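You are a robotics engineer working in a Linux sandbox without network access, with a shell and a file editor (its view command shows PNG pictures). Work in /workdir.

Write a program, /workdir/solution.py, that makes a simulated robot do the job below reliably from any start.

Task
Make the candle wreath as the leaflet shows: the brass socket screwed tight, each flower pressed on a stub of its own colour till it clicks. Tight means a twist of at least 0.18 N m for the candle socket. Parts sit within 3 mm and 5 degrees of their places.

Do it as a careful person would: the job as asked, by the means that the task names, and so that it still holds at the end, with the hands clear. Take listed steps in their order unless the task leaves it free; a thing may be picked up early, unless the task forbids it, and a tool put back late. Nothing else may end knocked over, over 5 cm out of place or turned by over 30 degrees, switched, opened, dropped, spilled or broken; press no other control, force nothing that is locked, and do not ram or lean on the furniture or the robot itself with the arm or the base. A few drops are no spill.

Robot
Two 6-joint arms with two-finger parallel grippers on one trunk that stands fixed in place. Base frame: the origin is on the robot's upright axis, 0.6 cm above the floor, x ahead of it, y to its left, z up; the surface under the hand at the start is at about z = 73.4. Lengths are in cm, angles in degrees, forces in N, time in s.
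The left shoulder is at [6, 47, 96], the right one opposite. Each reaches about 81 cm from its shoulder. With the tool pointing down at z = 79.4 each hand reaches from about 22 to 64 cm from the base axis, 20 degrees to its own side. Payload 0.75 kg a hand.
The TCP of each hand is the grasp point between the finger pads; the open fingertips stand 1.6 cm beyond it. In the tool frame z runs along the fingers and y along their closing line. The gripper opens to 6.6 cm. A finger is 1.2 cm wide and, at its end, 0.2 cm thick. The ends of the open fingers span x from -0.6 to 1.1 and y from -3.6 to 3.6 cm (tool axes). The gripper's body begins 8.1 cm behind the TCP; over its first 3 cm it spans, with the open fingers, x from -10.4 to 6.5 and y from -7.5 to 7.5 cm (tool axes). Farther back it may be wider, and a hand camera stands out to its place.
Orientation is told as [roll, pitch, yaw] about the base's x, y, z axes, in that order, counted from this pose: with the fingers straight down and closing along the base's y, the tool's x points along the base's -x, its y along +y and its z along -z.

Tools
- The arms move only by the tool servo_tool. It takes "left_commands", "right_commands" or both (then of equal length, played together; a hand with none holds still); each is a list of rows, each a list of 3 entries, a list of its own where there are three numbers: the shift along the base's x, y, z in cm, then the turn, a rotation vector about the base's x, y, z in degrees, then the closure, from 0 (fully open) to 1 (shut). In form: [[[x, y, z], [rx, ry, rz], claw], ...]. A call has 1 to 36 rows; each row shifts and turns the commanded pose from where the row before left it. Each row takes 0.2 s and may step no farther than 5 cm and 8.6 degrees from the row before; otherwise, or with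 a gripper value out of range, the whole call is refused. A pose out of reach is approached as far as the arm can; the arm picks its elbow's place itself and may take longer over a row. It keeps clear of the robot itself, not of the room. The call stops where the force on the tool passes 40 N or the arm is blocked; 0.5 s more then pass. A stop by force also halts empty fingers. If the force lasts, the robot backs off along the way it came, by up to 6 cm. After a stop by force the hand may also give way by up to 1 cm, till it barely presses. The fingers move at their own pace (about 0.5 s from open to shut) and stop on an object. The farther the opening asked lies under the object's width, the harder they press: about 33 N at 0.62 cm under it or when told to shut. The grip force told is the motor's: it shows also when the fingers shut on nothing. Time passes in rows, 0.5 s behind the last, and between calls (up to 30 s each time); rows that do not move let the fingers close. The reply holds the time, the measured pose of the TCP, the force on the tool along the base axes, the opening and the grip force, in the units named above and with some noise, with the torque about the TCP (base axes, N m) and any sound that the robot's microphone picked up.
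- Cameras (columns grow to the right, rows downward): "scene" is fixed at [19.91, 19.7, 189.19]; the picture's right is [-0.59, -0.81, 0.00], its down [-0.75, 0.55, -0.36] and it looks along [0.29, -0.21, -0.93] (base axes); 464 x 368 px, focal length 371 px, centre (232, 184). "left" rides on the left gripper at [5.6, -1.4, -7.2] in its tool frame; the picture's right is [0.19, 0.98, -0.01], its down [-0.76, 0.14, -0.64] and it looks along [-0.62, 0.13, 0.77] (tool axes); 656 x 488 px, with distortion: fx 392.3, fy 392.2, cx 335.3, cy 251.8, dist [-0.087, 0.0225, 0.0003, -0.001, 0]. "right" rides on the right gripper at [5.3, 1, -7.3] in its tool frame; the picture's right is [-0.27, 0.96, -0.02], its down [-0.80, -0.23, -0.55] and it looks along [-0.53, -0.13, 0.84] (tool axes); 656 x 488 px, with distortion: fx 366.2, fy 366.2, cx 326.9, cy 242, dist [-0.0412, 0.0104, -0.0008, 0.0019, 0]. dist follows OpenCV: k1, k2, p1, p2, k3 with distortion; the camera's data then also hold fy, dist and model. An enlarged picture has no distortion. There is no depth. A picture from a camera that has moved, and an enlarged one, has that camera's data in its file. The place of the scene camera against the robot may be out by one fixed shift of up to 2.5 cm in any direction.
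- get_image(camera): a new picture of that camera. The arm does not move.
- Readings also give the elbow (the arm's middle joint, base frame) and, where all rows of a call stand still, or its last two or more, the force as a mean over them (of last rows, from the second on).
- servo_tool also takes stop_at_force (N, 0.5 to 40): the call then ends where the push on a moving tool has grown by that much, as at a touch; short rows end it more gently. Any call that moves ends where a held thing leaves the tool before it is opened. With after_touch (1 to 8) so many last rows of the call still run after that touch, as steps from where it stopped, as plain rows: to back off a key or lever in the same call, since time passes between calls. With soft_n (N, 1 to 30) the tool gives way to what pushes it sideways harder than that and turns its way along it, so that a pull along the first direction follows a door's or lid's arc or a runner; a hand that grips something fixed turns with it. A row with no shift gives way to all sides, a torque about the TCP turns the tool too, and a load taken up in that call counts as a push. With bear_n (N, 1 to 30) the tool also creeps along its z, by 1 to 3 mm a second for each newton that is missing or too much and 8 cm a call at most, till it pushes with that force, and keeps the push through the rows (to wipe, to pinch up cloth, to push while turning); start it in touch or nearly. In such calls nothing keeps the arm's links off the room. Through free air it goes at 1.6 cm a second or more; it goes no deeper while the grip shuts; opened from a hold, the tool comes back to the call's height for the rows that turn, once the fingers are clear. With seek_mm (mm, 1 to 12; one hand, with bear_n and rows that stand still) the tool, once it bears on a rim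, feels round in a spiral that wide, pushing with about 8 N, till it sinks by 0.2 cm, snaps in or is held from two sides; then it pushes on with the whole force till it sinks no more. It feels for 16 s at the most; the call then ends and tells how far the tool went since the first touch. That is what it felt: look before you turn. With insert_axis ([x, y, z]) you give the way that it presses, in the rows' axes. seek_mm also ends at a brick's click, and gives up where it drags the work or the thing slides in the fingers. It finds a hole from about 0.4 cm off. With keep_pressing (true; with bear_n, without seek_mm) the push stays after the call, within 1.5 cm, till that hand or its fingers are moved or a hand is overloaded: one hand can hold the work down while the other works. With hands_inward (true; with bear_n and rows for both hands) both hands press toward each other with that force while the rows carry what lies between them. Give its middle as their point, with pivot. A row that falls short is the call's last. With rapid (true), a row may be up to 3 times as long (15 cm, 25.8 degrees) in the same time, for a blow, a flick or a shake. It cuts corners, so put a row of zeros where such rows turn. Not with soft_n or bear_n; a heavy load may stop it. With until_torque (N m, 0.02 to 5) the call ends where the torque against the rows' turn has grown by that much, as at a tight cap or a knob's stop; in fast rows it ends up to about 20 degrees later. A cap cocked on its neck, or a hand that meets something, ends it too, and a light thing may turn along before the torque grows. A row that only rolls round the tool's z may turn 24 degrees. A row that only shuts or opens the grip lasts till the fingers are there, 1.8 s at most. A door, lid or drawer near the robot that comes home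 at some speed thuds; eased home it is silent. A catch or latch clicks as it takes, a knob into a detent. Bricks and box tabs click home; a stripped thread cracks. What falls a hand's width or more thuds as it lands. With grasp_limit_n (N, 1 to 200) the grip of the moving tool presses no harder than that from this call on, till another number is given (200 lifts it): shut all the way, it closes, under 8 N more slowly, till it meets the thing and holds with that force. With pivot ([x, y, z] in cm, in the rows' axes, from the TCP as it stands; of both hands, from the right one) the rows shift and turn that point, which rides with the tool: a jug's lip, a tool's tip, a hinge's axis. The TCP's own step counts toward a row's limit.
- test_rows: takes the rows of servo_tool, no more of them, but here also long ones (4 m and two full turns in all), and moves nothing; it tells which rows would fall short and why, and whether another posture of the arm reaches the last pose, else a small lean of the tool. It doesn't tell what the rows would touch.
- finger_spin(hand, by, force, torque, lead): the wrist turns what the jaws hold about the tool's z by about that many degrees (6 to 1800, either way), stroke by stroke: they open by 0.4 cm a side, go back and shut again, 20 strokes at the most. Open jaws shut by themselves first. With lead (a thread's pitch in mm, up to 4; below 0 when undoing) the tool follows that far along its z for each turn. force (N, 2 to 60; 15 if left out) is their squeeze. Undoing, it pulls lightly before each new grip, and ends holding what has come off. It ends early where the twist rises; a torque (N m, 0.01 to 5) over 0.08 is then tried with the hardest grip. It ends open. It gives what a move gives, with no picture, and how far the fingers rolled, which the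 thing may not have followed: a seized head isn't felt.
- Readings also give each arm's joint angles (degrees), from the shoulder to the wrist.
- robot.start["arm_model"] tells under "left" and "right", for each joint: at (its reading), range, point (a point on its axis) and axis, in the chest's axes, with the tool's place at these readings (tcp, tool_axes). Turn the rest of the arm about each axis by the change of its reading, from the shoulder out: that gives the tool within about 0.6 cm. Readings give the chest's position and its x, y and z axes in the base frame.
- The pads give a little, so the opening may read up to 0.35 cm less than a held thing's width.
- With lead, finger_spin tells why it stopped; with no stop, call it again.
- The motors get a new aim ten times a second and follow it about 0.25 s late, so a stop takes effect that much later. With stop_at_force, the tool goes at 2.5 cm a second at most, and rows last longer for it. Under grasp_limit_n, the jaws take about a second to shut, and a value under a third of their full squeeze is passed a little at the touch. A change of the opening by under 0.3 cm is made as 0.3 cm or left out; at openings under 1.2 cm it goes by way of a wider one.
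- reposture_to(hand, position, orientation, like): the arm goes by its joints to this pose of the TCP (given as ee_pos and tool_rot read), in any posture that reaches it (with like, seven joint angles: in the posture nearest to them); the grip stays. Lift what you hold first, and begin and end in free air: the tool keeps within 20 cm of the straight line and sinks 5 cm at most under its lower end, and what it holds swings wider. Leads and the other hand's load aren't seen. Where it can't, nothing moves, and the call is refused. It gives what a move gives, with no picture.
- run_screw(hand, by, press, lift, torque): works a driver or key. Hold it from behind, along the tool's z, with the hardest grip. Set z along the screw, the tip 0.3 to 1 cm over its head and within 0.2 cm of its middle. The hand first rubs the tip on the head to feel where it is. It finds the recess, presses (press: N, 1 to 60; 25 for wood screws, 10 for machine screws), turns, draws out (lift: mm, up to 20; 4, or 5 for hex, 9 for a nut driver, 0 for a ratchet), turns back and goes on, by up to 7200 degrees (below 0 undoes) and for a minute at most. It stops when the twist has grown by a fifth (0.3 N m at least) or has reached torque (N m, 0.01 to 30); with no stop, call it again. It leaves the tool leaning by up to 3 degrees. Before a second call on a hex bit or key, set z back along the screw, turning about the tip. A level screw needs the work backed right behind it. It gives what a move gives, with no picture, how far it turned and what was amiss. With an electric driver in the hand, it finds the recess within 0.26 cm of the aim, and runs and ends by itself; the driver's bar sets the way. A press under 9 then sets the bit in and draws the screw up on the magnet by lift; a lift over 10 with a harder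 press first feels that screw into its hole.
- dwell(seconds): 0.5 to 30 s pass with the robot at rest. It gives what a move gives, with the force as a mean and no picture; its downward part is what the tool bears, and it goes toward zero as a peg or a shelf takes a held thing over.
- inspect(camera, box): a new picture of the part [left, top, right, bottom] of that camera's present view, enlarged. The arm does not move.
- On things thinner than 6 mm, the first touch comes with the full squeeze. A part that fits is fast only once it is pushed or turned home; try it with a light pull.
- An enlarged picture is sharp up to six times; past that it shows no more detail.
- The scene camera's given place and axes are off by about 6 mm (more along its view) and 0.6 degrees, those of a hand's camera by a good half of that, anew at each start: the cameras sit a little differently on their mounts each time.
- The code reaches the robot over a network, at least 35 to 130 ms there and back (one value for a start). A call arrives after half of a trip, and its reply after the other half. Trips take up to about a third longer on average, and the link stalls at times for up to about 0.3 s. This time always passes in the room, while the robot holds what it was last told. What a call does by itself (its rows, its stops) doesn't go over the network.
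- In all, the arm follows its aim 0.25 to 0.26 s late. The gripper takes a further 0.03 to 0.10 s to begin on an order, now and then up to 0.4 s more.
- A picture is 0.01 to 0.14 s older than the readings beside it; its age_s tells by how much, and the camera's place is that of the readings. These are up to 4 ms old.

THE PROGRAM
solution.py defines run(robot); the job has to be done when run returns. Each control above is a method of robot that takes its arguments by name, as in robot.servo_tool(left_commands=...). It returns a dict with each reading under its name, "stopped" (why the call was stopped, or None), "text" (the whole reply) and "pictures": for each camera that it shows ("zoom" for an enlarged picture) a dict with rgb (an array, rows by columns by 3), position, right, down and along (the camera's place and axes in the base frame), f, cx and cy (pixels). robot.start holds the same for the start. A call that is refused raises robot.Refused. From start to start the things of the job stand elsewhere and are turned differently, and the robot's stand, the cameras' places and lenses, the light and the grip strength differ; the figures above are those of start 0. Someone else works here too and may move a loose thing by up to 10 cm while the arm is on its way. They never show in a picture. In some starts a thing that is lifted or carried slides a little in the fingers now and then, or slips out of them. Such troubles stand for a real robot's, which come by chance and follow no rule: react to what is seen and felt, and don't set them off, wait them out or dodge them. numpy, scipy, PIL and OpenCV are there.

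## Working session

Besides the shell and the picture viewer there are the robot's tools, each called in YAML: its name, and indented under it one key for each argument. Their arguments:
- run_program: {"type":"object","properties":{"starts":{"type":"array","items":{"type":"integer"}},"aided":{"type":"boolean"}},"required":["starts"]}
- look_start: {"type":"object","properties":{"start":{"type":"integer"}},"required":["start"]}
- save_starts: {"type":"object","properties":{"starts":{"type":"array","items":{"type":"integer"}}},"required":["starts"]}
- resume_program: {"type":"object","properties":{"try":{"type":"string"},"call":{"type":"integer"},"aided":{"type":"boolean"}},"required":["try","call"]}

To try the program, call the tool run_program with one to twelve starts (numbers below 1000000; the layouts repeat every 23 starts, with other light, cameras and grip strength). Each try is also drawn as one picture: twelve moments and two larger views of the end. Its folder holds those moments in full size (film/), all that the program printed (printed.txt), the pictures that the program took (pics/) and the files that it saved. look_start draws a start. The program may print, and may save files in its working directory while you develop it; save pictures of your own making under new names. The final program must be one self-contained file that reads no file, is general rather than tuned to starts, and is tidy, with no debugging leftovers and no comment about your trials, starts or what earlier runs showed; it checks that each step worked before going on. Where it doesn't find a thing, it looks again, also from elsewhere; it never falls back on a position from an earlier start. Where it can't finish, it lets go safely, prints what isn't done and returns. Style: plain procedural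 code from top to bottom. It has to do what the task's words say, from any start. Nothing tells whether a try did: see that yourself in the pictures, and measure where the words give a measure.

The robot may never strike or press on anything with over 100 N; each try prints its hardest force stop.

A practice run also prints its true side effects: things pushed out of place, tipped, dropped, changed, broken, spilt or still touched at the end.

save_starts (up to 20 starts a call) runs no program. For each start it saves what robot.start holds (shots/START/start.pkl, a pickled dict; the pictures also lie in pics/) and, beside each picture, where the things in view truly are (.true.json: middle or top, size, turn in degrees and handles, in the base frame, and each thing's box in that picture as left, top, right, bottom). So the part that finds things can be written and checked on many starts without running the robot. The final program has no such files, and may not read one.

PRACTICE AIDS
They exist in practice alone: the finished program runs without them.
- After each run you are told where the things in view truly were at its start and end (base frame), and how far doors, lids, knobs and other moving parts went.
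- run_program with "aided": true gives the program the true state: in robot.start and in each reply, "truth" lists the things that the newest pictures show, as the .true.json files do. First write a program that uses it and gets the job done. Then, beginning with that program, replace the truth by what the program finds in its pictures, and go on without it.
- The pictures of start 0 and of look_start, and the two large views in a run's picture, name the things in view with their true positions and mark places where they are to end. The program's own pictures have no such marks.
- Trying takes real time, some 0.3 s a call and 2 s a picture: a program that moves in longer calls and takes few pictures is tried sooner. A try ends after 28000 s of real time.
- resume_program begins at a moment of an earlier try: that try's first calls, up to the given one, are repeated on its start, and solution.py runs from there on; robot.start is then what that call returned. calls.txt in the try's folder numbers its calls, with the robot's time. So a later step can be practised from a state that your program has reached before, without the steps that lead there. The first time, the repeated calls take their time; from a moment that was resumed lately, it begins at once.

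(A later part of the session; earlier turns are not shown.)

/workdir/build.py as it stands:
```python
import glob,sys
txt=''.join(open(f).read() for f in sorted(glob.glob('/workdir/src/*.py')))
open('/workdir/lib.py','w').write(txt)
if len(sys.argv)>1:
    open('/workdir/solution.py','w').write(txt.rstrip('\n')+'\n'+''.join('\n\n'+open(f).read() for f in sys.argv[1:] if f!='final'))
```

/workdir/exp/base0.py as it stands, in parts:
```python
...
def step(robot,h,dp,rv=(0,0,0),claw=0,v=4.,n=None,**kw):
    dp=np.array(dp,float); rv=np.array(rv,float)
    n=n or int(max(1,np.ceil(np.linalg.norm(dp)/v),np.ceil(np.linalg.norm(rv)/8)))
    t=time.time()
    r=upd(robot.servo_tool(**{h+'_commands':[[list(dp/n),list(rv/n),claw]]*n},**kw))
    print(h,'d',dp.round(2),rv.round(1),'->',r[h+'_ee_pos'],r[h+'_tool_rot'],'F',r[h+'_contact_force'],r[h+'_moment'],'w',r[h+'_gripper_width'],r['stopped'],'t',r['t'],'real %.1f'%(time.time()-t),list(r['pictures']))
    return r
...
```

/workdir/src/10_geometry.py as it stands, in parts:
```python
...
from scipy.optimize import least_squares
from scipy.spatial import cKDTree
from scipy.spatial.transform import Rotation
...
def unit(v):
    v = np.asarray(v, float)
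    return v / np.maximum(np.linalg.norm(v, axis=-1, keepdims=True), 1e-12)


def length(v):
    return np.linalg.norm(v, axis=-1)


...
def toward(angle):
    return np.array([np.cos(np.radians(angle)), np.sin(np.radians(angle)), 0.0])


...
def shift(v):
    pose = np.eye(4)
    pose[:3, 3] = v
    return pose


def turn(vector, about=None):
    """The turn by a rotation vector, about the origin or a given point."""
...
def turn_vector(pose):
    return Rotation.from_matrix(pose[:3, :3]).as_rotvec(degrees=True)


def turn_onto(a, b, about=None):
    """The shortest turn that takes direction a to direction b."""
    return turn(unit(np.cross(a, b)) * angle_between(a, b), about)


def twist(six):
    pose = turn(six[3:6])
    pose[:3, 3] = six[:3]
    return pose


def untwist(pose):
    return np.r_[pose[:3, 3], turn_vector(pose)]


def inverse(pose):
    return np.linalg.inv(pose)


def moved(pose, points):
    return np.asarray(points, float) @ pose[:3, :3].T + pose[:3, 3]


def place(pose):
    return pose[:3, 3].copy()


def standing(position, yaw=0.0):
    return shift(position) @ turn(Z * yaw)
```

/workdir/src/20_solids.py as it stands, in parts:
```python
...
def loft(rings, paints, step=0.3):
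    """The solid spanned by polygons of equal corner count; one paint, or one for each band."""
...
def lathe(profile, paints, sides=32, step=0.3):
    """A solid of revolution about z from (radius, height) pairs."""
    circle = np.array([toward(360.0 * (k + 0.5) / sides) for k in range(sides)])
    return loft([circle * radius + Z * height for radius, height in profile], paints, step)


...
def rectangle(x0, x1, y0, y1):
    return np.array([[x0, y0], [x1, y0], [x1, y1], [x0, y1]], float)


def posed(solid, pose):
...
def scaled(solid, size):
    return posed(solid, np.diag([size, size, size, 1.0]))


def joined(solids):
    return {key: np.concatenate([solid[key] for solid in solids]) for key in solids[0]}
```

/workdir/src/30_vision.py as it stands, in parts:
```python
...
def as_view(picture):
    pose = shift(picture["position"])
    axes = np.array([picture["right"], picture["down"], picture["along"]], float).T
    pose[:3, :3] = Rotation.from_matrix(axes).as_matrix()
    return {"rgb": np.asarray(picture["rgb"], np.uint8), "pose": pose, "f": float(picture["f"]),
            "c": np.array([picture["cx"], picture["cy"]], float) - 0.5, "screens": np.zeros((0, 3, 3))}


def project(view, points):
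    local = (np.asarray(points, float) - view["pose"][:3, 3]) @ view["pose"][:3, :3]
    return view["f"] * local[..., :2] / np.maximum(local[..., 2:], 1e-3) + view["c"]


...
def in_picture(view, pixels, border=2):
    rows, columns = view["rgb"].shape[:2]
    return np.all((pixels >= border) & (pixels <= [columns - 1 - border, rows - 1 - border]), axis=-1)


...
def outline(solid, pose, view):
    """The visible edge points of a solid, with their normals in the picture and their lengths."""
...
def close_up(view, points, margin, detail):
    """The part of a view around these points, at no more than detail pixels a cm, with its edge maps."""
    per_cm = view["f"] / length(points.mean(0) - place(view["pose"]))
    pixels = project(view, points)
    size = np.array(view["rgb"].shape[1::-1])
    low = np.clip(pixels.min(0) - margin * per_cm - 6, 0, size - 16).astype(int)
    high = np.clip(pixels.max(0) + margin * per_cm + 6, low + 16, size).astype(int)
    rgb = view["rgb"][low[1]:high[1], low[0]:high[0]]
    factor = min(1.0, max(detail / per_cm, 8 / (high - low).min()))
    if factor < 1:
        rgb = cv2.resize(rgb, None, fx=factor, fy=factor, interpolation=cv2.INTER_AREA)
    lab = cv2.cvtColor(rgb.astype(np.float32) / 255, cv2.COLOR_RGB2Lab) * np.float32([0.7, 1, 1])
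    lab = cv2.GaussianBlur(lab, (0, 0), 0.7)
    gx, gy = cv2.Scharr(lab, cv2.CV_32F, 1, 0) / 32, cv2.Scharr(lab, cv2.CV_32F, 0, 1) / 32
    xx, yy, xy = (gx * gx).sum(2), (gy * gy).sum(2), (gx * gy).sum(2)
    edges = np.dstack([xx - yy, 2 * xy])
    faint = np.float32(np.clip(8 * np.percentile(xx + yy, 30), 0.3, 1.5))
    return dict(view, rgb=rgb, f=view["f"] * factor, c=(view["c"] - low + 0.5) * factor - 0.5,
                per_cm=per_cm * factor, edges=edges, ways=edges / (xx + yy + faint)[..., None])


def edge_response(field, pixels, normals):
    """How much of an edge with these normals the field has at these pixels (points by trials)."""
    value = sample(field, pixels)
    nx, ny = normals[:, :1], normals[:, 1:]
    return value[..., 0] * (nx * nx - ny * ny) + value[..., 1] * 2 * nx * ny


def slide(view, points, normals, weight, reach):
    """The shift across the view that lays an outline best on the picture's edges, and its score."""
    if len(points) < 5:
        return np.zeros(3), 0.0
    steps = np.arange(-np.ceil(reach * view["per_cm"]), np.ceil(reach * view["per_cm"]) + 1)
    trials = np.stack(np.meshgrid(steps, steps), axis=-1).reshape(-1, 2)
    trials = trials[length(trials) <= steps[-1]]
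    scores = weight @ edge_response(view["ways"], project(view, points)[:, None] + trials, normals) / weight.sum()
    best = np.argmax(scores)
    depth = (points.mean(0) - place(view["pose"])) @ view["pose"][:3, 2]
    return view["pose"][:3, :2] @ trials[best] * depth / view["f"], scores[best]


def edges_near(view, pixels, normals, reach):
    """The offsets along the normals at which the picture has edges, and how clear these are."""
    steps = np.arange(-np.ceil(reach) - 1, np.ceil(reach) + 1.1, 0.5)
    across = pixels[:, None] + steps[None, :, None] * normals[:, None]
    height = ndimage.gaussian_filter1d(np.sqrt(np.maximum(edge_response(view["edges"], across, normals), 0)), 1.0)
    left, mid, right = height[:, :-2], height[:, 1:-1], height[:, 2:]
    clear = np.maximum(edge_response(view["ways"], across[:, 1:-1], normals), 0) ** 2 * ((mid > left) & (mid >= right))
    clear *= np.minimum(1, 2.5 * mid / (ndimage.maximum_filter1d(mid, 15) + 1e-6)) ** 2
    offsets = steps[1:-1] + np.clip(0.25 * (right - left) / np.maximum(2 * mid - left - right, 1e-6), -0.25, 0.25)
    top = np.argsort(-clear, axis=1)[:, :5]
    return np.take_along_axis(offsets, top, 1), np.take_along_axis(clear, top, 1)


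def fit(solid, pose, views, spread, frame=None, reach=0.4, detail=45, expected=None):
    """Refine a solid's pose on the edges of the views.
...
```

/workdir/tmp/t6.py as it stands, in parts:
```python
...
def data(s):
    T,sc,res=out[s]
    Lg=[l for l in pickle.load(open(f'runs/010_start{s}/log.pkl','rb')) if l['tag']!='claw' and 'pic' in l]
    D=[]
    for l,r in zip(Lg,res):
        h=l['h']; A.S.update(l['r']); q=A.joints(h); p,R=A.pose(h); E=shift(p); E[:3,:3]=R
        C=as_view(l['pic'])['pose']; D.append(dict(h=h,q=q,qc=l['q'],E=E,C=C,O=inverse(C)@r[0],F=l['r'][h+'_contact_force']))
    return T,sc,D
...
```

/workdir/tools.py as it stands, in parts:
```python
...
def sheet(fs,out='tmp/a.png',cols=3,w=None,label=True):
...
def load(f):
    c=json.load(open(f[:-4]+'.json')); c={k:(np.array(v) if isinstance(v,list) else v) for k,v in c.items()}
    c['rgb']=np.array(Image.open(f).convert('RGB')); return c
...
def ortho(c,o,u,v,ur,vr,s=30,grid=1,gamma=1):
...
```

View /workdir/tmp/a.png

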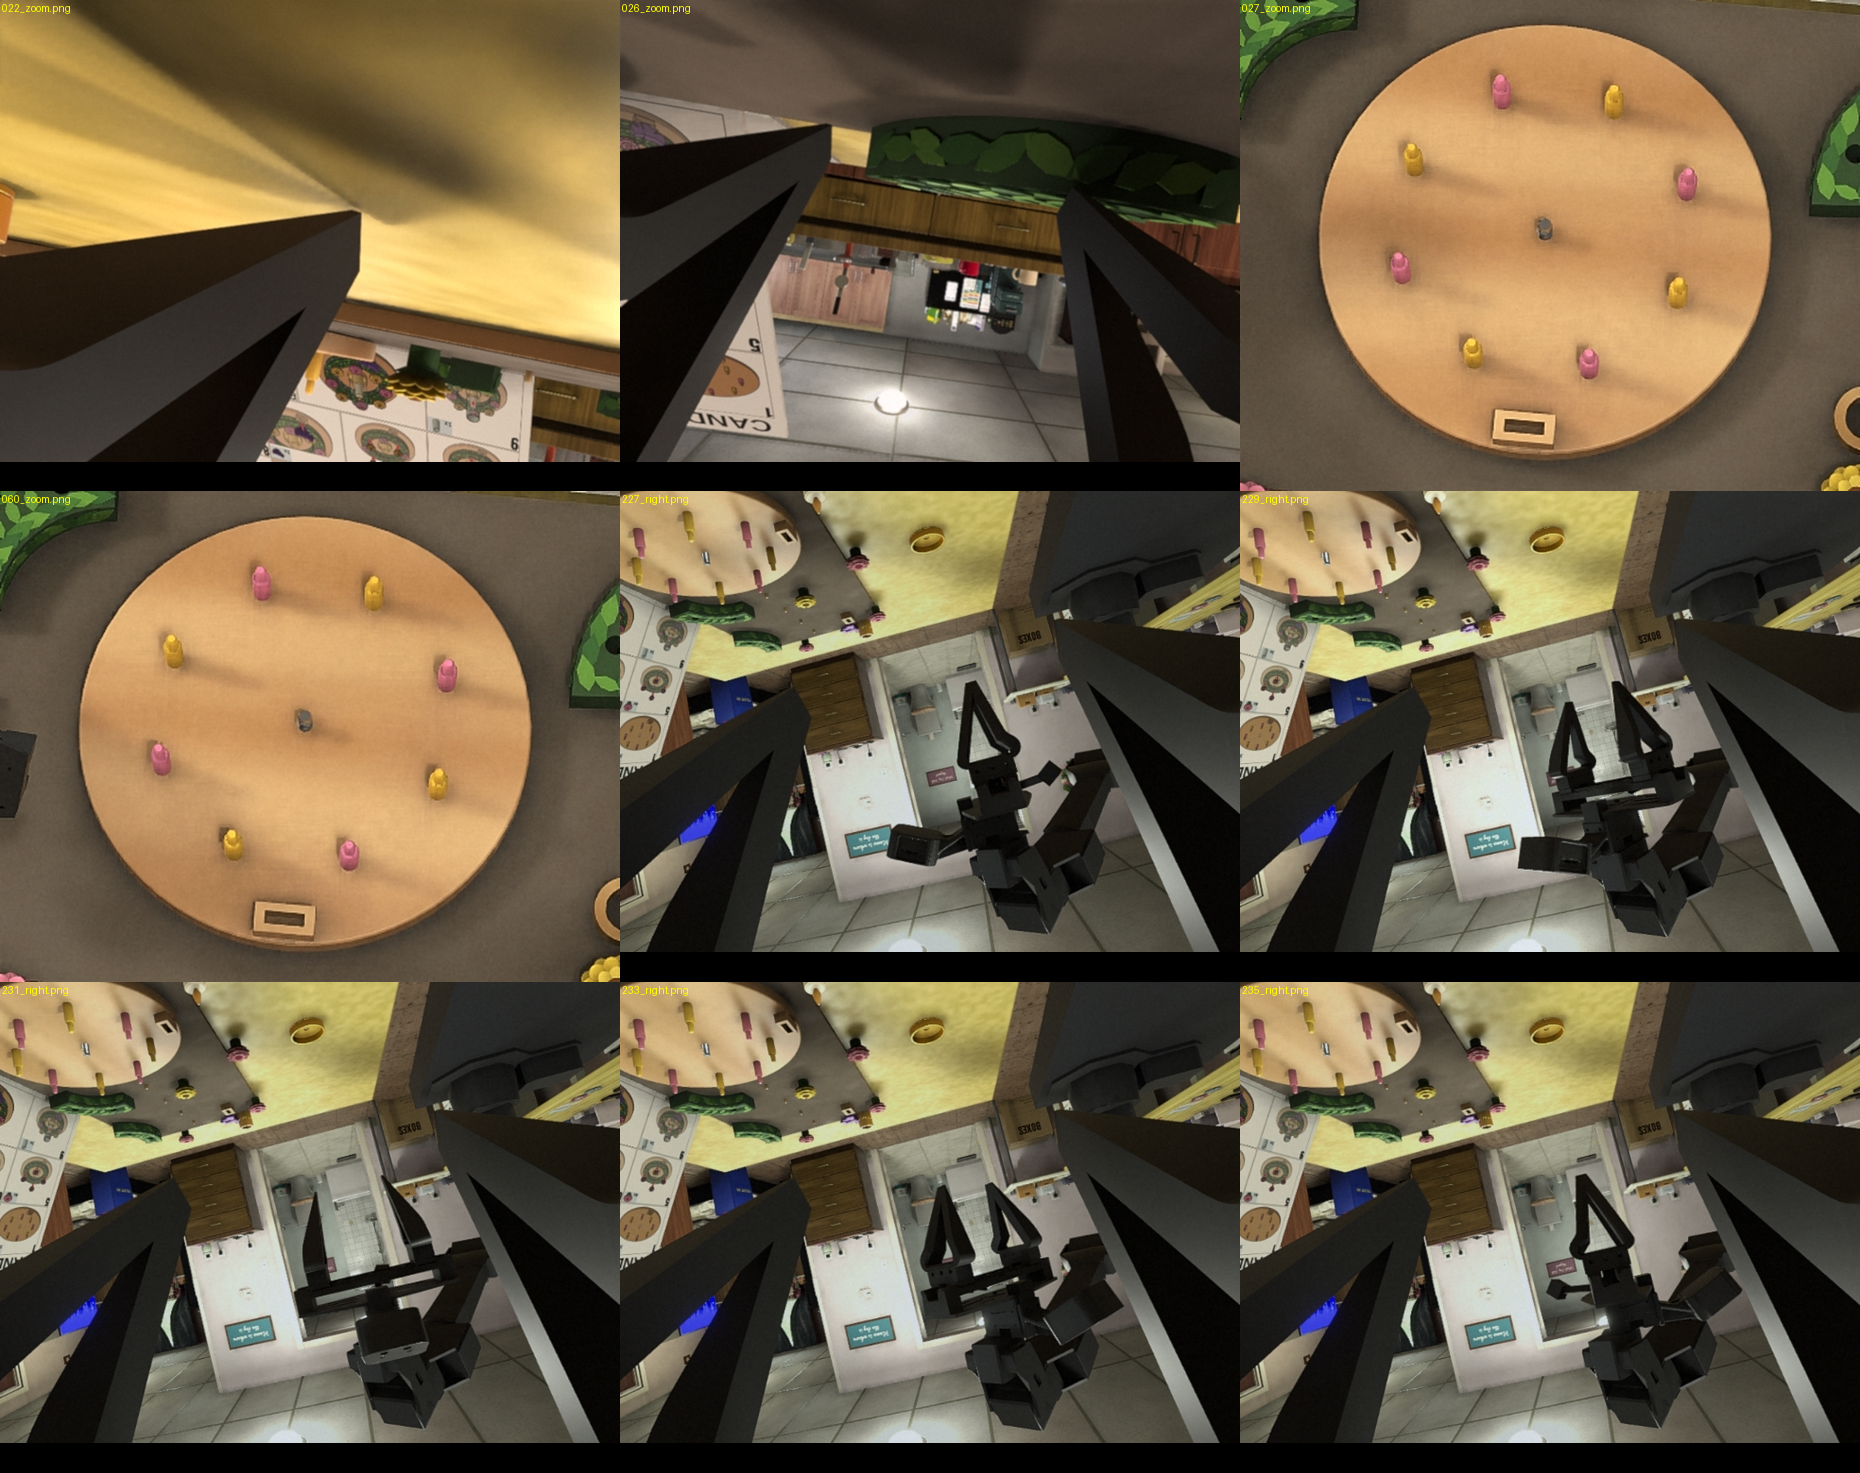

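```bash
cd /workdir && python3 - <<'EOF'
import re
p='src/30_vision.py'; s=open(p).read()
a=s.index('def slide('); b=s.index('def edges_near(')
s=s[:a]+'''def sweep(view, solid, pose, shifts):
    """How well a solid's outline lies on the picture's edges, for each of these shifts."""
    points, normals, weight = outline(solid, pose, view)
    if len(points) < 5:
        return np.zeros(len(shifts))
    return weight @ edge_response(view["ways"], project(view, points[:, None] + shifts), normals) / weight.sum()


'''+s[b:]
s=s.replace('''    faint = np.float32''','''    faint = np.float32''')
open(p,'w').write(s)
p='src/10_geometry.py'; s=open(p).read()
s=s.replace('from scipy.spatial import cKDTree','from scipy.spatial import ConvexHull, cKDTree')
s+='''def grid(xs, ys):
    return np.stack(np.meshgrid(xs, ys, [0.0], indexing="ij"), axis=-1).reshape(-1, 3)


def patch(radius, step):
    """Level shifts that fill a circle."""
    steps = np.arange(-np.ceil(radius / step), np.ceil(radius / step) + 1) * step
    shifts = grid(steps, steps)
    return shifts[length(shifts) <= steps[-1]]


'''
open(p,'w').write(s)
p='src/20_solids.py'; s=open(p).read()
s+='''def hull(points):
    """The convex hull of points: its corners, triangles and bounding planes."""
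    found = ConvexHull(points)
    return {"corners": found.points[found.vertices], "faces": found.points[found.simplices],
            "planes": np.unique(found.equations.round(6), axis=0)}


def block(x0, x1, y0, y1, z0, z1):
    return np.array([[x, y, z] for x in (x0, x1) for y in (y0, y1) for z in (z0, z1)], float)


'''
open(p,'w').write(s)
EOF
cat > src/25_models.py <<'EOF'
# ---------------------------------------------------------------- the kit, at its nominal size

BASE_RADIUS, BASE_THICKNESS, STUB_CIRCLE, SLOT_OUT = 12.48, 1.5, 8.2, 11.37
STUB_SHOULDER, STUB_TOP, STUD_TOP, SLOT_TOP = 2.39, 3.55, 1.61, 1.36
STUB_ANGLES = 22.5 + 45.0 * np.arange(8)


def slot_block():
    steps = [(0.8, 1.62, 0), (0.8, 1.62, SLOT_TOP), (0.35, 1.07, SLOT_TOP), (0.35, 1.07, 0)]
    return loft([np.c_[rectangle(-x, x, -y, y), [z] * 4] for x, y, z in steps], "wood")


def base_disc():
    return lathe([(BASE_RADIUS, -BASE_THICKNESS), (BASE_RADIUS, 0), (0, 0)], "wood", 120, 0.7)


def base_solid():
    """The wooden base; its origin is the foot of the stud and its slot lies toward -x."""
    stub = lathe([(0, 0), (0.49, 0), (0.49, STUB_SHOULDER), (0.31, STUB_SHOULDER), (0.31, 3.3), (0.18, STUB_TOP),
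                  (0, STUB_TOP)], "other", 16)
    stud = lathe([(0, 0), (0.36, 0), (0.36, STUD_TOP), (0, STUD_TOP)], "other", 16)
    stubs = [posed(stub, shift(toward(angle) * STUB_CIRCLE)) for angle in STUB_ANGLES]
    return joined([base_disc(), stud, posed(slot_block(), shift(-X * SLOT_OUT))] + stubs)


EOF
cat > src/40_arms.py <<'EOF'
# ---------------------------------------------------------------- the arms
# Joint angles run from the waist to the wrist. "q" are the true ones; the motors read q - zero.

SIDES = {"left": -1, "right": 1}
SHOULDERS = {"left": shift([6, 47, 96]), "right": shift([6, -47, 96])}
UPPER_ARM, FOREARM, HAND_LENGTH = np.array([6.0, 0.0, 30.0]), 30.0, 19.98
FINGERS_DOWN = np.diag([-1.0, 1, -1, 1])
JOINTS_LOW, JOINTS_HIGH = np.array([-120, -50, 24, -140, 16, -165]), np.array([120, 68.5, 150, 140, 120, 165])
SAG, DEAD_BAND = np.array([0, 1.1, 0.45, 0, 0.1, 0]), np.array([0.14, 0.8, 0.2, 0.1, 0.03, 0.05])
OPENING, FINGERTIP = 6.6, np.array([0.33, 0.0, 1.47])
FINGER_SECTIONS = [(-8.1, -2.4, 2.4, 0.6, 2.9), (-5.0, -2.9, 2.5, 0.55, 2.9), (-3.0, -1.76, 1.71, 0.43, 2.12),
                   (1.47, -0.17, 0.83, 0.0, 0.15)]
FINGER_RINGS = np.array([np.c_[rectangle(*section[1:]), [section[0]] * 4] for section in FINGER_SECTIONS])
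FINGERS = {side: [hull(rings.reshape(-1, 3) * [1, side, 1]) for rings in (FINGER_RINGS[:3], FINGER_RINGS[2:])]
           for side in (-1, 1)}
LINK_HULLS = [[hull(block(-3, 9, -5.5, 5.5, 0, 33))],
              [hull(block(-3, 3, -5.5, 5.5, -3, 9)), hull(block(-2.8, 2.8, -3.8, 3.8, 9, 33))],
              [hull(block(-2.5, 2.5, -7.8, 7.8, -11.5, -7.8)), hull(block(-3.6, 3.6, -4.5, 4.5, -23, -10.4)),
               hull(block(-10.8, -3, -2.6, 2.6, -15, -9.3))]]
CAMERA_HULL = hull(block(-1.3, 1.3, -1.3, 1.3, -2.4, -0.05))


def links(q):
    """The poses of upper arm, forearm and tool against the shoulder."""
    upper = turn(Z * q[0]) @ turn(Y * q[1])
    fore = upper @ shift(UPPER_ARM) @ turn(Y * q[2]) @ turn(Z * q[3])
    return upper, fore, fore @ shift(Z * FOREARM) @ turn(Y * q[4]) @ turn(Z * q[5]) @ shift(Z * HAND_LENGTH)


def joints_for(tools):
    """The joint angles for tool poses given against the shoulder; too far a pose gets a straight arm."""
    x, y, z = np.moveaxis(tools[..., :3, 3] - HAND_LENGTH * tools[..., :3, 2], -1, 0)
    far, upper, crank = np.sqrt(x * x + y * y + z * z), length(UPPER_ARM), np.arctan2(UPPER_ARM[0], UPPER_ARM[2])
    waist = np.arctan2(y, x)
    shoulder = np.arccos(z / far) - np.arccos(np.clip((far ** 2 + upper ** 2 - FOREARM ** 2) / (2 * far * upper), -1, 1))
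    elbow = np.arccos(np.clip((far ** 2 - upper ** 2 - FOREARM ** 2) / (2 * upper * FOREARM), -1, 1))
    slope = shoulder + elbow
    along = np.stack([np.cos(waist) * np.sin(slope), np.sin(waist) * np.sin(slope), np.cos(slope)], axis=-1)
    across = np.stack([-np.sin(waist), np.cos(waist), 0 * waist], axis=-1)
    m = np.stack([np.cross(across, along), across, along], axis=-2) @ tools[..., :3, :3]
    wrist = [np.arctan2(m[..., 1, 2], m[..., 0, 2]), np.arccos(np.clip(m[..., 2, 2], -1, 1)),
             np.arctan2(m[..., 2, 1], -m[..., 2, 0])]
    return np.degrees(np.stack([waist, shoulder - crank, elbow + crank] + wrist, axis=-1))


def tool_at(arm, q):
    return arm["mount"] @ links(q)[2]


def reach(arm, tools):
    return joints_for(inverse(arm["mount"]) @ tools)


def in_range(q):
    return np.all((q >= JOINTS_LOW) & (q <= JOINTS_HIGH), axis=-1)


def parked(arm):
    return np.array([85.0 * SIDES[arm["hand"]], -25, 115, 0, 90, 0])


def other(job, arm):
    return next(each for each in job["arms"] if each is not arm)


def fingertips(width):
    """The ends of the fingers as a solid in the tool frame."""
    rings = np.r_[FINGER_RINGS[2:], [np.tile(FINGER_RINGS[-1].mean(0), (4, 1))]] + Y * width / 2
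    return joined([loft((rings * [1, side, 1])[:, ::side], "other", 0.1) for side in (-1, 1)])


def arm_hulls(arm, q, width):
    """The convex pieces of an arm, each with its pose; the fingers come first."""
    frames = [arm["mount"] @ frame for frame in links(q)]
    fingers = [(piece, frames[2] @ shift(Y * side * width / 2)) for side in (-1, 1) for piece in FINGERS[side]]
    body = [(piece, frame) for pieces, frame in zip(LINK_HULLS, frames) for piece in pieces]
    return fingers + body + [(CAMERA_HULL, frames[2] @ arm["eye"])]


def new_arm(robot, hand):
    model = robot.start["arm_model"][hand]
    tool = shift(robot.start[hand + "_ee_pos"])
    tool[:3, :3] = Rotation.from_matrix(np.transpose(model["tool_axes"])).as_matrix()
    lens = as_view(robot.start["pictures"][hand])
    eye = inverse(tool) @ lens["pose"]
    return {"hand": hand, "mount": SHOULDERS[hand], "zero": np.zeros(6), "lens": lens, "eye": eye, "told_eye": eye,
            "aim": joints_for(inverse(SHOULDERS[hand]) @ tool) - SAG, "lead": -SAG, "way": np.zeros(6),
            "claw": 0.0, "load": None, "grip": None}


def take_readings(job, reply):
    job["reply"] = reply
    for arm in job["arms"]:
        hand = arm["hand"]
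        tool = shift(reply[hand + "_ee_pos"])
        tool[:3, :3] = Rotation.from_euler("xyz", reply[hand + "_tool_rot"], degrees=True).as_matrix()
        arm["read"] = joints_for(inverse(SHOULDERS[hand]) @ tool @ FINGERS_DOWN)
        arm["q"] = arm["read"] + arm["zero"]
        arm["tool"] = tool_at(arm, arm["q"])
        arm["width"] = reply[hand + "_gripper_width"]
        arm["force"] = np.array(reply.get(hand + "_mean force", reply[hand + "_contact_force"]))
        if arm["load"]:
            arm["load"]["pose"] = arm["tool"] @ arm["grip"]


def rows_between(arm, start, end, pace):
    """Rows that take the aim along a straight line in joint space, by up to pace degrees each."""
    count = int(np.abs(end - start).max() / pace) + 1
    while True:
        tools = [links(q)[2] for q in np.linspace(start, end, count + 1)]
        steps = [(place(b) - place(a), turn_vector(b @ inverse(a))) for a, b in zip(tools, tools[1:])]
        if all(length(step) < 4.9 and length(spin) < 8.5 for step, spin in steps):
            return [[step.tolist(), spin.tolist(), arm["claw"]] for step, spin in steps]
        count += 1


def steer(job, arm, aims, pace, rest=0, **options):
    """Send the motors through these aims. Tells whether the whole way was played."""
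    rows = []
    for aim in aims:
        aim = np.minimum(np.maximum(aim, JOINTS_LOW - 6), JOINTS_HIGH + [6, 1.3, 6, 6, 5, 6])
        rows += rows_between(arm, arm["aim"], aim, pace)
        arm["aim"] = aim
    rows += [[[0, 0, 0], [0, 0, 0], arm["claw"]]] * rest
    for first in range(0, len(rows), 36):
        reply = job["robot"].servo_tool(**{arm["hand"] + "_commands": rows[first:first + 36]}, **options)
        take_readings(job, reply)
        if reply["stopped"] or "out of reach" in reply["text"]:
            arm["aim"], arm["lead"] = arm["read"], -SAG
            return False
    return True


def glide(job, arm, path, pace=7.0, rest=0, learn=0.6):
    """Move through true joint angles. The aim leads by sag and friction; in free air that lead is learnt."""
    aims, last = [], arm["q"]
    for q in path:
        way = np.where(np.abs(q - last) > 0.06, np.sign(q - last), arm["way"])
        if way[1] != arm["way"][1]:
            aims.append(last - arm["zero"] + arm["lead"] + way * DEAD_BAND)
        aims.append(q - arm["zero"] + arm["lead"] + way * DEAD_BAND)
        arm["way"], last = way, q
    done = steer(job, arm, aims, pace, rest)
    if done:
        arm["lead"] = arm["lead"] + learn * np.clip(last - arm["q"], -1.5, 1.5)
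    return done


def set_jaws(arm, width):
    """The jaws go to this width with the next move."""
    arm["claw"] = float(np.clip(1 - width / OPENING, 0, 1))


EOF
cat > src/45_room.py <<'EOF'
# ---------------------------------------------------------------- keeping clear and looking


class Trouble(Exception):
    """A step that did not work."""


def ground(job, points):
    """The height of the table, the board or the base under each point."""
    size = job["size"]
    on_board = np.all(np.abs(moved(inverse(job["board"]["pose"]), points)[..., :2]) < BOARD_HALF * size, axis=-1)
    on_base = length((points - place(job["base"]["pose"]))[..., :2]) < BASE_RADIUS * size
    return job["board"]["pose"][2, 3] + size * np.where(on_base, BASE_THICKNESS, (on_board - 1.0) * BOARD_THICKNESS)


def obstacles(job, arm, spare=()):
    """Points on everything that this arm has to keep clear of."""
    things = [thing for thing in job["things"] if not any(thing is each for each in (*spare, arm["load"]))]
    clouds = [moved(thing["pose"], thing["solid"]["skin"]) for thing in things] + [job["clutter"]]
    mate = other(job, arm)
    for piece, pose in arm_hulls(mate, mate["q"], mate["width"]):
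        a, b = piece["faces"].reshape(-1, 3), np.roll(piece["faces"], 1, axis=1).reshape(-1, 3)
        clouds.append(moved(pose, np.linspace(a, b, 6).reshape(-1, 3)))
    return cKDTree(np.concatenate(clouds))


def gap(job, hulls, tree):
    """The least distance of convex pieces from the obstacles and the ground, up to 3 cm."""
    least = 3.0
    for piece, pose in hulls:
        corners = moved(pose, piece["corners"])
        middle = corners.mean(0)
        near = tree.data[tree.query_ball_point(middle, length(corners - middle).max() + least)]
        if len(near):
            planes = piece["planes"] @ inverse(pose)
            least = min(least, (near @ planes[:, :3].T + planes[:, 3]).max(1).min())
        if corners[:, 2].min() < job["base"]["pose"][2, 3] + least:
            least = min(least, (corners[:, 2] - ground(job, corners)).min())
    return least


def clearance(job, arm, q, tree):
    hulls = arm_hulls(arm, q, max(arm["width"], OPENING * (1 - arm["claw"])))
    if arm["load"]:
        hulls.append((arm["load"]["hull"], tool_at(arm, q) @ arm["grip"]))
    return gap(job, hulls, tree)


def route(job, arm, goal):
    """A free way to the goal: straight in joint space, or with the arm raised in between."""
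    tree = obstacles(job, arm)
    start = arm["q"]
    first, last = clearance(job, arm, start, tree), clearance(job, arm, goal, tree)
    for rise in (0, 4, 8, 14, 22, 34, 50):
        for fold in (0, 0.6):
            lift = np.array([0, -rise, fold * rise, 0, 0, 0])
            path = [start, start + lift, goal + lift, goal] if rise else [start, goal]
            steps = np.concatenate([np.linspace(a, b, int(np.abs((b - a) * [1, 1, 0.8, 0.4, 0.4, 0.2]).max() / 1.5) + 2)
                                    for a, b in zip(path, path[1:])])
            if all(clearance(job, arm, q, tree) >= min(2.0, first - 0.3 + 0.2 * k, last - 0.5 + 0.2 * (len(steps) - k))
                   for k, q in enumerate(steps)):
                return path[1:]
    raise Trouble("no free way for the %s arm" % arm["hand"])


def travel(job, arm, goal):
    for _ in range(3):
        if glide(job, arm, route(job, arm, goal), 5.0 if arm["load"] else 7.0, rest=2, learn=0.3):
            return
    raise Trouble("the %s arm is held up" % arm["hand"])


def camera_view(job, arm):
    """What a hand's camera (or, with no arm, the scene camera) would see, without a new picture."""
    return dict(arm["lens"], pose=arm["tool"] @ arm["eye"]) if arm else job["scene"]


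def picture(job, arm, box):
    taken = job["robot"].inspect(camera=arm["hand"] if arm else "scene", box=[int(edge) for edge in box])
    hulls = [each for limb in job["arms"] for each in arm_hulls(limb, limb["q"], limb["width"])[:4 if limb is arm else None]]
    screens = np.concatenate([moved(pose, piece["faces"]) for piece, pose in hulls])
    return dict(as_view(taken["pictures"]["zoom"]), pose=camera_view(job, arm)["pose"], screens=screens)


def look(job, arm, middle=None, radius=0.0):
    """An undistorted picture, enlarged to a ball if one is given."""
    lens = camera_view(job, arm)
    size = np.array(lens["rgb"].shape[1::-1])
    if middle is None:
        return picture(job, arm, [0, 0, *size])
    half = size / 2 * np.clip(2.2 * lens["f"] * radius / length(middle - place(lens["pose"])) / size[1], 1 / 6, 1)
    centre = np.clip(project(lens, middle), half, size - half)
    return picture(job, arm, [*(centre - half), *(centre + half)])


def viewpoints(arm, target, distances):
    """Postures in which the hand's camera sees the target past the fingertips, and the ways it then looks."""
    ray = unit(FINGERTIP + X * 1.6 - place(arm["eye"]))
    level = turn_onto(ray, -Z)
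    turns = np.array([turn(Z * bearing) @ turn(-Y * slant) @ turn(Z * roll) @ level for slant in range(10, 80, 10)
                      for bearing in range(0, 360, 15) for roll in range(0, 360, 30)])
    tools = np.concatenate([shift(target) @ turns @ shift(-place(arm["eye"]) - ray * far) for far in distances])
    q = reach(arm, tools)
    good = in_range(q) & (q[:, 2] > 32) & (q[:, 4] > 22) & (np.abs(q[:, 3]) < 100) & (np.abs(q[:, 5]) < 140)
    return q[good], tools[good, :3, :3] @ ray


def scene_mosaic(job, zoom=4):
    """One enlarged picture of the whole work area."""
    lens = job["scene"]
    size = np.array(lens["rgb"].shape[1::-1])
    pixels = project(lens, grid(np.arange(*AREA_X), np.arange(*AREA_Y)) + Z * job["base"]["pose"][2, 3])
    rgb = np.zeros((size[1] * zoom, size[0] * zoom, 3), np.uint8)
    whole = dict(lens, rgb=rgb, f=lens["f"] * zoom, c=(lens["c"] + 0.5) * zoom - 0.5)
    for tile in np.unique(pixels[in_picture(lens, pixels)] * zoom // size, axis=0):
        part = picture(job, None, [*(tile * size / zoom), *((tile + 1) * size / zoom)])
        factor = whole["f"] / part["f"]
        onto = np.c_[np.eye(2) * factor, whole["c"] - factor * part["c"]]
        (left, top), (right, bottom) = (tile * size).astype(int), ((tile + 1) * size).astype(int)
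        spread = cv2.warpAffine(part["rgb"], onto, rgb.shape[1::-1], borderMode=cv2.BORDER_REPLICATE)
        rgb[top:bottom, left:right] = spread[top:bottom, left:right]
        whole["screens"] = part["screens"]
    return whole


EOF
cat > src/50_calibration.py <<'EOF'
# ---------------------------------------------------------------- finding the base and calibrating on it

AREA_X, AREA_Y, ROUGH_HEIGHT = (20, 90), (-68, 68), 76.3
ZERO_SPREAD, EYE_SPREAD, MOUNT_SPREAD = [1, 0.5, 0.5, 3, 1.5, 2], [0.4] * 3 + [0.6] * 3, [0.3] * 3 + [0.3] * 3


def find_base(view):
    """The base's pose and size in a scene picture, taking it to be at about the usual height."""
    middle = np.array([np.mean(AREA_X), 0, ROUGH_HEIGHT])
    shifts = grid(np.arange(-22, 22, 0.4), np.arange(-32, 32, 0.4))
    coarse = close_up(view, middle + shifts, BASE_RADIUS, 2.5)
    sizes = np.arange(0.84, 1.12, 0.02)
    scores = np.array([sweep(coarse, scaled(base_disc(), size), shift(middle), shifts) for size in sizes])
    i, j = np.unravel_index(scores.argmax(), scores.shape)
    pose = fit(scaled(base_disc(), sizes[i]), shift(middle + shifts[j]), [view], [1, 1, 0, 0, 0, 0, 0.03], reach=0.8)[0]
    size = sizes[i] * length(pose[:3, 0])
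    solid = scaled(base_solid(), size)
    near = close_up(view, moved(pose, solid["skin"]), 1, 5)
    yaw = max(range(0, 45, 2), key=lambda yaw: sweep(near, solid, standing(place(pose), yaw), patch(0.2, 0.2)).max())
    fits = [fit(solid, standing(place(pose), yaw + step), [view], [1, 1, 0, 0, 0, 3]) for step in range(0, 360, 45)]
    pose, shares, _ = max(fits, key=lambda found: found[1][0])
    if shares[0] < 0.5:
        raise Trouble("the base is not in sight")
    return pose, size


def sighting(arm, view, solid, pose, spread, reach):
    """A solid's pose against a hand's camera, with the weights of its six figures."""
    frame = shift(place(pose) - place(view["pose"])) @ view["pose"]
    for each in (reach, reach / 2):
        pose, shares, doubt = fit(solid, pose, [view], spread, frame, each)
    weights = np.linalg.cholesky(np.linalg.inv(doubt + np.diag([0.015] * 3 + [0.04] * 3) ** 2)).T
    return {"arm": arm, "read": arm["read"], "seen": inverse(view["pose"]) @ pose, "weights": weights, "share": shares[0]}


def sight_base(job, arm, view):
    base, eye = job["base"], place(view["pose"])
    coarse = close_up(view, moved(base["pose"], base["solid"]["skin"]), 7, 4)
    shifts = patch(6, 0.25) @ view["pose"][:3, :3].T
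    way = place(base["pose"]) - eye
    rolled = [turn(unit(way) * roll, eye) @ base["pose"] for roll in (-5, -2.5, 0, 2.5, 5)]
    scores = np.array([sweep(coarse, base["solid"], pose, shifts) for pose in rolled])
    i, j = np.unravel_index(scores.argmax(), scores.shape)
    pose = turn_onto(way, way + shifts[j], eye) @ rolled[i]
    return dict(sighting(arm, view, base["solid"], pose, [2, 2, 2, 4, 4, 4], 1.2), size=job["size"])


def adjust(job, sightings):
    """Find the joints' zeros, the seats of arms and cameras and the base's pose and size from sightings."""
    spread = np.r_[3, 3, 3, 5, 0.05, (ZERO_SPREAD + EYE_SPREAD + MOUNT_SPREAD) * 2]
    first_pose, first_size = job["base"]["pose"], job["size"]

    def misses(state):
        values = state * spread
        job["base"]["pose"], job["size"] = first_pose @ standing(values[:3], values[3]), first_size + values[4]
        for arm, (zero, eye, mount) in zip(job["arms"], values[5:].reshape(2, 3, 6)):
            arm.update(zero=zero, eye=arm["told_eye"] @ twist(eye), mount=SHOULDERS[arm["hand"]] @ twist(mount))
        rows = [state]
        for each in sightings:
            arm, target = each["arm"], np.eye(4)
            if "size" in each:
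                target = inverse(tool_at(arm, each["read"] + arm["zero"])) @ job["base"]["pose"]
            due = inverse(arm["eye"]) @ target
            off = place(due) - place(each["seen"]) * job["size"] / each.get("size", job["size"])
            rows.append(each["weights"] @ np.r_[off, turn_vector(due @ inverse(each["seen"]))])
        return np.concatenate(rows)

    left = misses(least_squares(misses, np.zeros(len(spread)), loss="soft_l1", f_scale=3, x_scale="jac").x)
    job["base"]["solid"] = scaled(base_solid(), job["size"])
    return np.median(np.abs(left[len(spread):]))


def calibrate(job):
    """Each hand looks at its own fingers and, from widely differing postures, at the base."""
    sightings = []
    for arm in job["arms"]:
        postures = viewpoints(arm, place(job["base"]["pose"]), (24, 33, 42))[0]
        tree = obstacles(job, arm)
        chosen = []
        apart = length(postures - np.median(postures, axis=0))
        while len(chosen) < 9 and apart.max() > 0:
            q = postures[apart.argmax()]
            free = clearance(job, arm, q, tree) >= 3 and tool_at(arm, q)[2, 3] > ROUGH_HEIGHT + 14
            chosen += [q] * int(free)
            apart = np.minimum(apart, length((postures - q) * [3, 2, 2, 1, 1, 0.7]) * (1 if free else 1e6))
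        while chosen:
            q = chosen.pop(np.argmin([np.abs(q - arm["q"]).max() for q in chosen]))
            set_jaws(arm, OPENING - 2.4 * (len(chosen) % 3 == 1))
            travel(job, arm, q)
            view = look(job, arm)
            sightings.append(sight_base(job, arm, view))
            bare = dict(view, screens=view["screens"][:0])
            sightings.append(sighting(arm, bare, fingertips(arm["width"]), arm["tool"], [0.5] * 3 + [1] * 3, 1.0))
        travel(job, arm, parked(arm))
    sightings = [each for each in sightings if each["share"] > 0.55]
    if sum("size" in each for each in sightings) < 12 or adjust(job, sightings) > 2:
        raise Trouble("the cameras could not be calibrated on the base")
    take_readings(job, job["reply"])


EOF
python3 build.py && cat > tmp/t12.py <<'EOF'
import sys; sys.path[:0]=['.']
from tools import *; import lib as L; from lib import *
import pickle,time
np.set_printoptions(precision=3,suppress=True,linewidth=200)
class Rb: pass
def prep(s):
    rb=Rb(); rb.start=pickle.load(open(f'runs/010_start{s}/start.pkl','rb'))
    job={'robot':rb,'arms':[new_arm(rb,h) for h in SIDES]}; take_readings(job,rb.start)
    t=time.time(); pose,size=find_base(as_view(pickle.load(open(f'runs/009_start{s}/mosaic.pkl','rb')))); print(untwist(pose),size,time.time()-t)
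    job['base']={'pose':pose,'solid':scaled(base_solid(),size)}; job['size']=size
    S=[];F=[];V=[]
    for l in pickle.load(open(f'runs/010_start{s}/log.pkl','rb')):
        if 'pic' not in l: continue
        take_readings(job,l['r']); arm=job['arms'][l['h']=='right']; rb.inspect=lambda **k:{'pictures':{'zoom':l['pic']}}
        v=look(job,arm)
        if l['tag']!='claw': S.append(sight_base(job,arm,v)); V.append(l)
        if l['tag']=='claw' or len(S)%8==0: F.append(sighting(arm,dict(v,screens=v['screens'][:0]),fingertips(arm['width']),arm['tool'],[.5]*3+[1]*3,1.0))
    del rb.inspect
    return job,S,F,V
if __name__=='__main__':
  for s in (8,4,1):
    job,S,F,V=prep(s); print('min share',min(x['share'] for x in S))
    for f in F: print('  ',f['arm']['hand'],untwist(inverse(f['arm']['told_eye'])@inverse(f['seen'])),round(f['share'],2))
    for sub in (S[::5],S[2::5],S):
        t=time.time(); m=adjust(job,sub+[f for f in F if f['share']>.7]); r=[]
        for x in S:
            a=x['arm']; due=inverse(tool_at(a,x['read']+a['zero'])@a['eye'])@job['base']['pose']; r.append(np.r_[place(due)-place(x['seen'])*job['size']/x['size'],turn_vector(due@inverse(x['seen']))])
        print(len(sub),'%.2f'%m,untwist(job['base']['pose']),'%.4f'%job['size'],np.sqrt(np.mean(np.square(r),0)),'%.1fs'%(time.time()-t))
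    for a in job['arms']: print('   ',a['zero'],untwist(inverse(a['told_eye'])@a['eye']),untwist(inverse(SHOULDERS[a['hand']])@a['mount']))
    job['robot']=None; pickle.dump(job,open(f'tmp/job{s}.pkl','wb'))
EOF
python3 tmp/t12.py
```

```text
[55.465  4.866 76.3    0.     0.    -0.015] 0.9761824436616837 2.270049571990967
min share 0.7298604634688035
   left [-0.519 -0.314 -0.052  0.248 -0.387  0.168] 0.82
   left [-0.51  -0.32  -0.048  0.21  -0.439  0.133] 0.8
   left [-0.537 -0.322 -0.049  0.203 -0.285  0.117] 0.85
   left [-0.53  -0.325 -0.046  0.193 -0.341  0.105] 0.87
   left [-0.516 -0.322 -0.048  0.211 -0.433  0.094] 0.86
   left [-0.523 -0.31  -0.053  0.282 -0.349  0.191] 0.87
   left [-0.493 -0.31  -0.035  0.318 -0.53   0.25 ] 0.86
   left [-0.56  -0.309 -0.017  0.358 -0.138  0.199] 0.87
   left [-0.476 -0.306 -0.096  0.349 -0.662  0.494] 0.87
   right [-0.129 -0.126 -0.421  0.101 -0.221  0.326] 0.83
   right [-0.135 -0.129 -0.416  0.099 -0.192  0.322] 0.85
   right [-0.123 -0.128 -0.415  0.106 -0.26   0.31 ] 0.8
   right [-0.108 -0.127 -0.416  0.109 -0.329  0.307] 0.84
   right [-0.112 -0.133 -0.419  0.073 -0.314  0.303] 0.85
   right [-0.112 -0.127 -0.412  0.122 -0.319  0.293] 0.85
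   right [-0.128 -0.121 -0.393  0.178 -0.241  0.295] 0.84
   right [-0.138 -0.109 -0.424  0.215 -0.192  0.285] 0.83
   right [-0.201 -0.074 -0.505  0.338  0.162  0.115] 0.86
16 0.29 [56.531  4.106 76.223  0.     0.    -0.195] 0.9778 [0.028 0.025 0.024 0.067 0.059 0.053] 2.4s
16 0.31 [56.518  4.118 76.257  0.     0.    -0.178] 0.9780 [0.031 0.026 0.026 0.079 0.064 0.045] 2.5s
80 0.47 [56.556  4.114 76.251  0.     0.    -0.209] 0.9776 [0.025 0.02  0.02  0.059 0.051 0.036] 11.7s
    [ 0.571 -0.106 -0.335 -2.702  0.178 -0.026] [-0.57  -0.341 -0.02   0.124 -0.086  0.154] [ 0.089 -0.105  0.015 -0.139  0.258  0.051]
    [ 1.133  0.164 -0.014 -4.841  0.355 -0.318] [-0.136 -0.133 -0.413  0.067 -0.202  0.308] [-0.089  0.104 -0.015 -0.312 -0.097  0.096]
[ 52.929 -11.416  76.3     0.      0.     -1.12 ] 0.9376996596801065 2.1830532550811768
min share 0.7586347547869444
   left [ 0.088  0.02   0.266  0.134 -0.175 -0.076] 0.87
   left [ 0.083  0.01   0.271  0.078 -0.154 -0.069] 0.9
   left [ 0.086  0.016  0.27   0.115 -0.169 -0.068] 0.87
   left [ 0.095  0.019  0.269  0.128 -0.219 -0.057] 0.88
   left [ 0.064  0.009  0.267  0.071 -0.05  -0.077] 0.84
   left [ 0.076  0.024  0.272  0.169 -0.112 -0.019] 0.88
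   left [ 0.12   0.031  0.286  0.242 -0.358  0.026] 0.92
   left [ 0.143  0.049  0.244  0.302 -0.492  0.116] 0.92
   left [ 0.134  0.035  0.279  0.286 -0.438  0.126] 0.91
   right [-0.281 -0.061 -0.19   0.049 -0.058 -0.097] 0.87
   right [-0.283 -0.065 -0.185  0.045 -0.034 -0.075] 0.85
   right [-0.28  -0.062 -0.184  0.076 -0.046 -0.076] 0.87
   right [-0.281 -0.062 -0.185  0.055 -0.05  -0.105] 0.85
   right [-0.287 -0.059 -0.187  0.079 -0.026 -0.099] 0.87
   right [-0.274 -0.06  -0.185  0.08  -0.093 -0.105] 0.89
   right [-0.284 -0.051 -0.166  0.168 -0.032 -0.117] 0.89
   right [-0.305 -0.034 -0.202  0.217  0.081 -0.15 ] 0.88
   right [-0.336 -0.016 -0.235  0.266  0.266 -0.242] 0.87
16 0.27 [ 53.44  -11.189  77.417   0.      0.     -1.189] 0.9227 [0.023 0.028 0.028 0.074 0.06  0.044] 2.9s
16 0.24 [ 53.455 -11.14   77.432   0.      0.     -1.191] 0.9225 [0.022 0.027 0.026 0.068 0.063 0.031] 2.4s
80 0.43 [ 53.461 -11.151  77.406   0.      0.     -1.2  ] 0.9225 [0.019 0.021 0.023 0.059 0.053 0.026] 7.3s
    [-0.058  0.501 -0.484 -0.5   -0.348 -2.657] [ 0.066 -0.004  0.281  0.014 -0.049 -0.055] [ 0.011 -0.096 -0.011 -0.039 -0.252 -0.005]
    [ 0.266  0.169  0.247 -2.075 -0.172  2.093] [-0.273 -0.075 -0.185  0.028 -0.077 -0.091] [-0.011  0.096  0.011 -0.046 -0.235  0.024]
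[61.705  7.94  76.3    0.     0.    -5.503] 0.9725501210836489 2.0910720825195312
min share 0.7320049142418216
   left [ 0.074  0.113  0.203  0.414 -0.176 -0.069] 0.86
   left [ 0.104  0.11   0.202  0.399 -0.33  -0.086] 0.87
   left [ 0.069  0.108  0.203  0.389 -0.141 -0.071] 0.82
   left [ 0.085  0.115  0.198  0.419 -0.237 -0.078] 0.85
   left [ 0.074  0.107  0.198  0.366 -0.179 -0.086] 0.83
   left [ 0.091  0.112  0.205  0.432 -0.246 -0.059] 0.91
   left [ 0.113  0.132  0.174  0.516 -0.388 -0.025] 0.92
   left [ 0.119  0.135  0.216  0.624 -0.422  0.051] 0.89
   left [ 0.14   0.132  0.251  0.678 -0.555  0.155] 0.9
   right [ 0.401  0.013 -0.004  0.223 -0.297 -0.019] 0.86
   right [ 0.407  0.008  0.003  0.199 -0.334 -0.04 ] 0.84
   right [ 0.411  0.009  0.002  0.2   -0.365 -0.048] 0.86
   right [ 0.41   0.012 -0.005  0.203 -0.339 -0.024] 0.83
   right [ 0.4    0.011 -0.001  0.201 -0.28  -0.02 ] 0.81
   right [ 0.407  0.01   0.007  0.218 -0.337 -0.052] 0.86
   right [ 0.394  0.036 -0.039  0.351 -0.255 -0.104] 0.87
   right [ 0.382  0.036 -0.018  0.39  -0.185 -0.136] 0.88
   right [ 0.345  0.012  0.046  0.327 -0.002 -0.261] 0.91
16 0.27 [62.472  7.066 77.27   0.     0.    -5.634] 0.9606 [0.032 0.031 0.029 0.059 0.054 0.041] 2.3s
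16 0.32 [62.502  7.051 77.305  0.     0.    -5.661] 0.9602 [0.027 0.033 0.023 0.073 0.066 0.042] 2.9s
80 0.45 [62.496  7.034 77.294  0.     0.    -5.667] 0.9601 [0.026 0.028 0.022 0.06  0.051 0.039] 10.6s
    [-0.8    0.167 -0.251  2.452  1.156  4.765] [ 0.082  0.101  0.207  0.377 -0.184 -0.054] [-0.008 -0.192  0.007  0.287 -0.089 -0.07 ]
    [ 0.64  -0.179  0.171 -2.611  1.358  0.265] [ 0.416  0.013  0.002  0.251 -0.414 -0.074] [ 0.008  0.192 -0.007 -0.141  0.1    0.056]
```

```bash
cd /workdir && python3 - <<'EOF'
p='src/25_models.py'; s=open(p).read()
s=s.replace("12.48, 1.5, 8.2, 11.37","12.205, 1.59, 8.02, 11.12").replace("2.39, 3.55, 1.61, 1.36","2.34, 3.47, 1.58, 1.33")
s=s.replace("[(0.8, 1.62, 0), (0.8, 1.62, SLOT_TOP), (0.35, 1.07, SLOT_TOP), (0.35, 1.07, 0)]","[(0.78, 1.585, 0), (0.78, 1.585, SLOT_TOP), (0.34, 1.045, SLOT_TOP), (0.34, 1.045, 0)]")
s=s.replace("(0.49, 0), (0.49, STUB_SHOULDER), (0.31, STUB_SHOULDER), (0.31, 3.3)","(0.48, 0), (0.48, STUB_SHOULDER), (0.3, STUB_SHOULDER), (0.3, 3.23)").replace("(0.36, 0), (0.36, STUD_TOP)","(0.35, 0), (0.35, STUD_TOP)")
open(p,'w').write(s)
EOF
python3 build.py; python3 tmp/t12.py | grep "^80"; cat > tmp/t13.py <<'EOF'
import sys; sys.path[:0]=['.']
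from tools import *; import lib as L; from lib import *
import pickle,time
np.set_printoptions(precision=3,suppress=True,linewidth=200)
class Rb: pass
def views(s):
    job=pickle.load(open(f'tmp/job{s}.pkl','rb')); rb=job['robot']=Rb(); V=[]
    for l in pickle.load(open(f'runs/010_start{s}/log.pkl','rb')):
        if 'pic' not in l: continue
        take_readings(job,l['r']); arm=job['arms'][l['h']=='right']; rb.inspect=lambda **k:{'pictures':{'zoom':l['pic']}}
        V.append(look(job,arm))
    return job,V
def c0(v): return dict(rgb=v['rgb'],position=v['pose'][:3,3],right=v['pose'][:3,0],down=v['pose'][:3,1],along=v['pose'][:3,2],f=v['f'],cx=v['c'][0]+.5,cy=v['c'][1]+.5)
if __name__=='__main__':
  ims=[]
  for s in (1,4):
    job,V=views(s); B=job['base']['pose']; k=job['size']
    m=as_view(pickle.load(open(f'runs/009_start{s}/mosaic.pkl','rb')))
    T=B
    for r in (2,1,.4): T,sh,_=fit(job['base']['solid'],T,[m],[2,2,2,.6,.6,.6],reach=r)
    m['pose']=B@inverse(T)@m['pose']; print(untwist(inverse(B)@T))
    ims.append(ortho(c0(m),place(B)-Z*k*1.59,-B[:3,1]*k,-B[:3,0]*k,(-48,48),(-20,18),19,2))
  sheet(ims,cols=1)
EOF
python3 tmp/t13.py
```

```text
80 0.46 [56.555  4.113 76.248  0.     0.    -0.209] 0.9996 [0.025 0.02  0.02  0.059 0.051 0.036] 12.3s
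80 0.43 [ 53.461 -11.15   77.403   0.      0.     -1.199] 0.9432 [0.019 0.021 0.023 0.059 0.053 0.026] 7.3s
80 0.45 [62.496  7.034 77.29   0.     0.    -5.667] 0.9817 [0.026 0.028 0.022 0.06  0.051 0.039] 9.9s
[-1.505  0.742  0.965  0.048  0.318  0.178]
[-1.108 -0.364  0.697  0.029  0.1    0.083]
```

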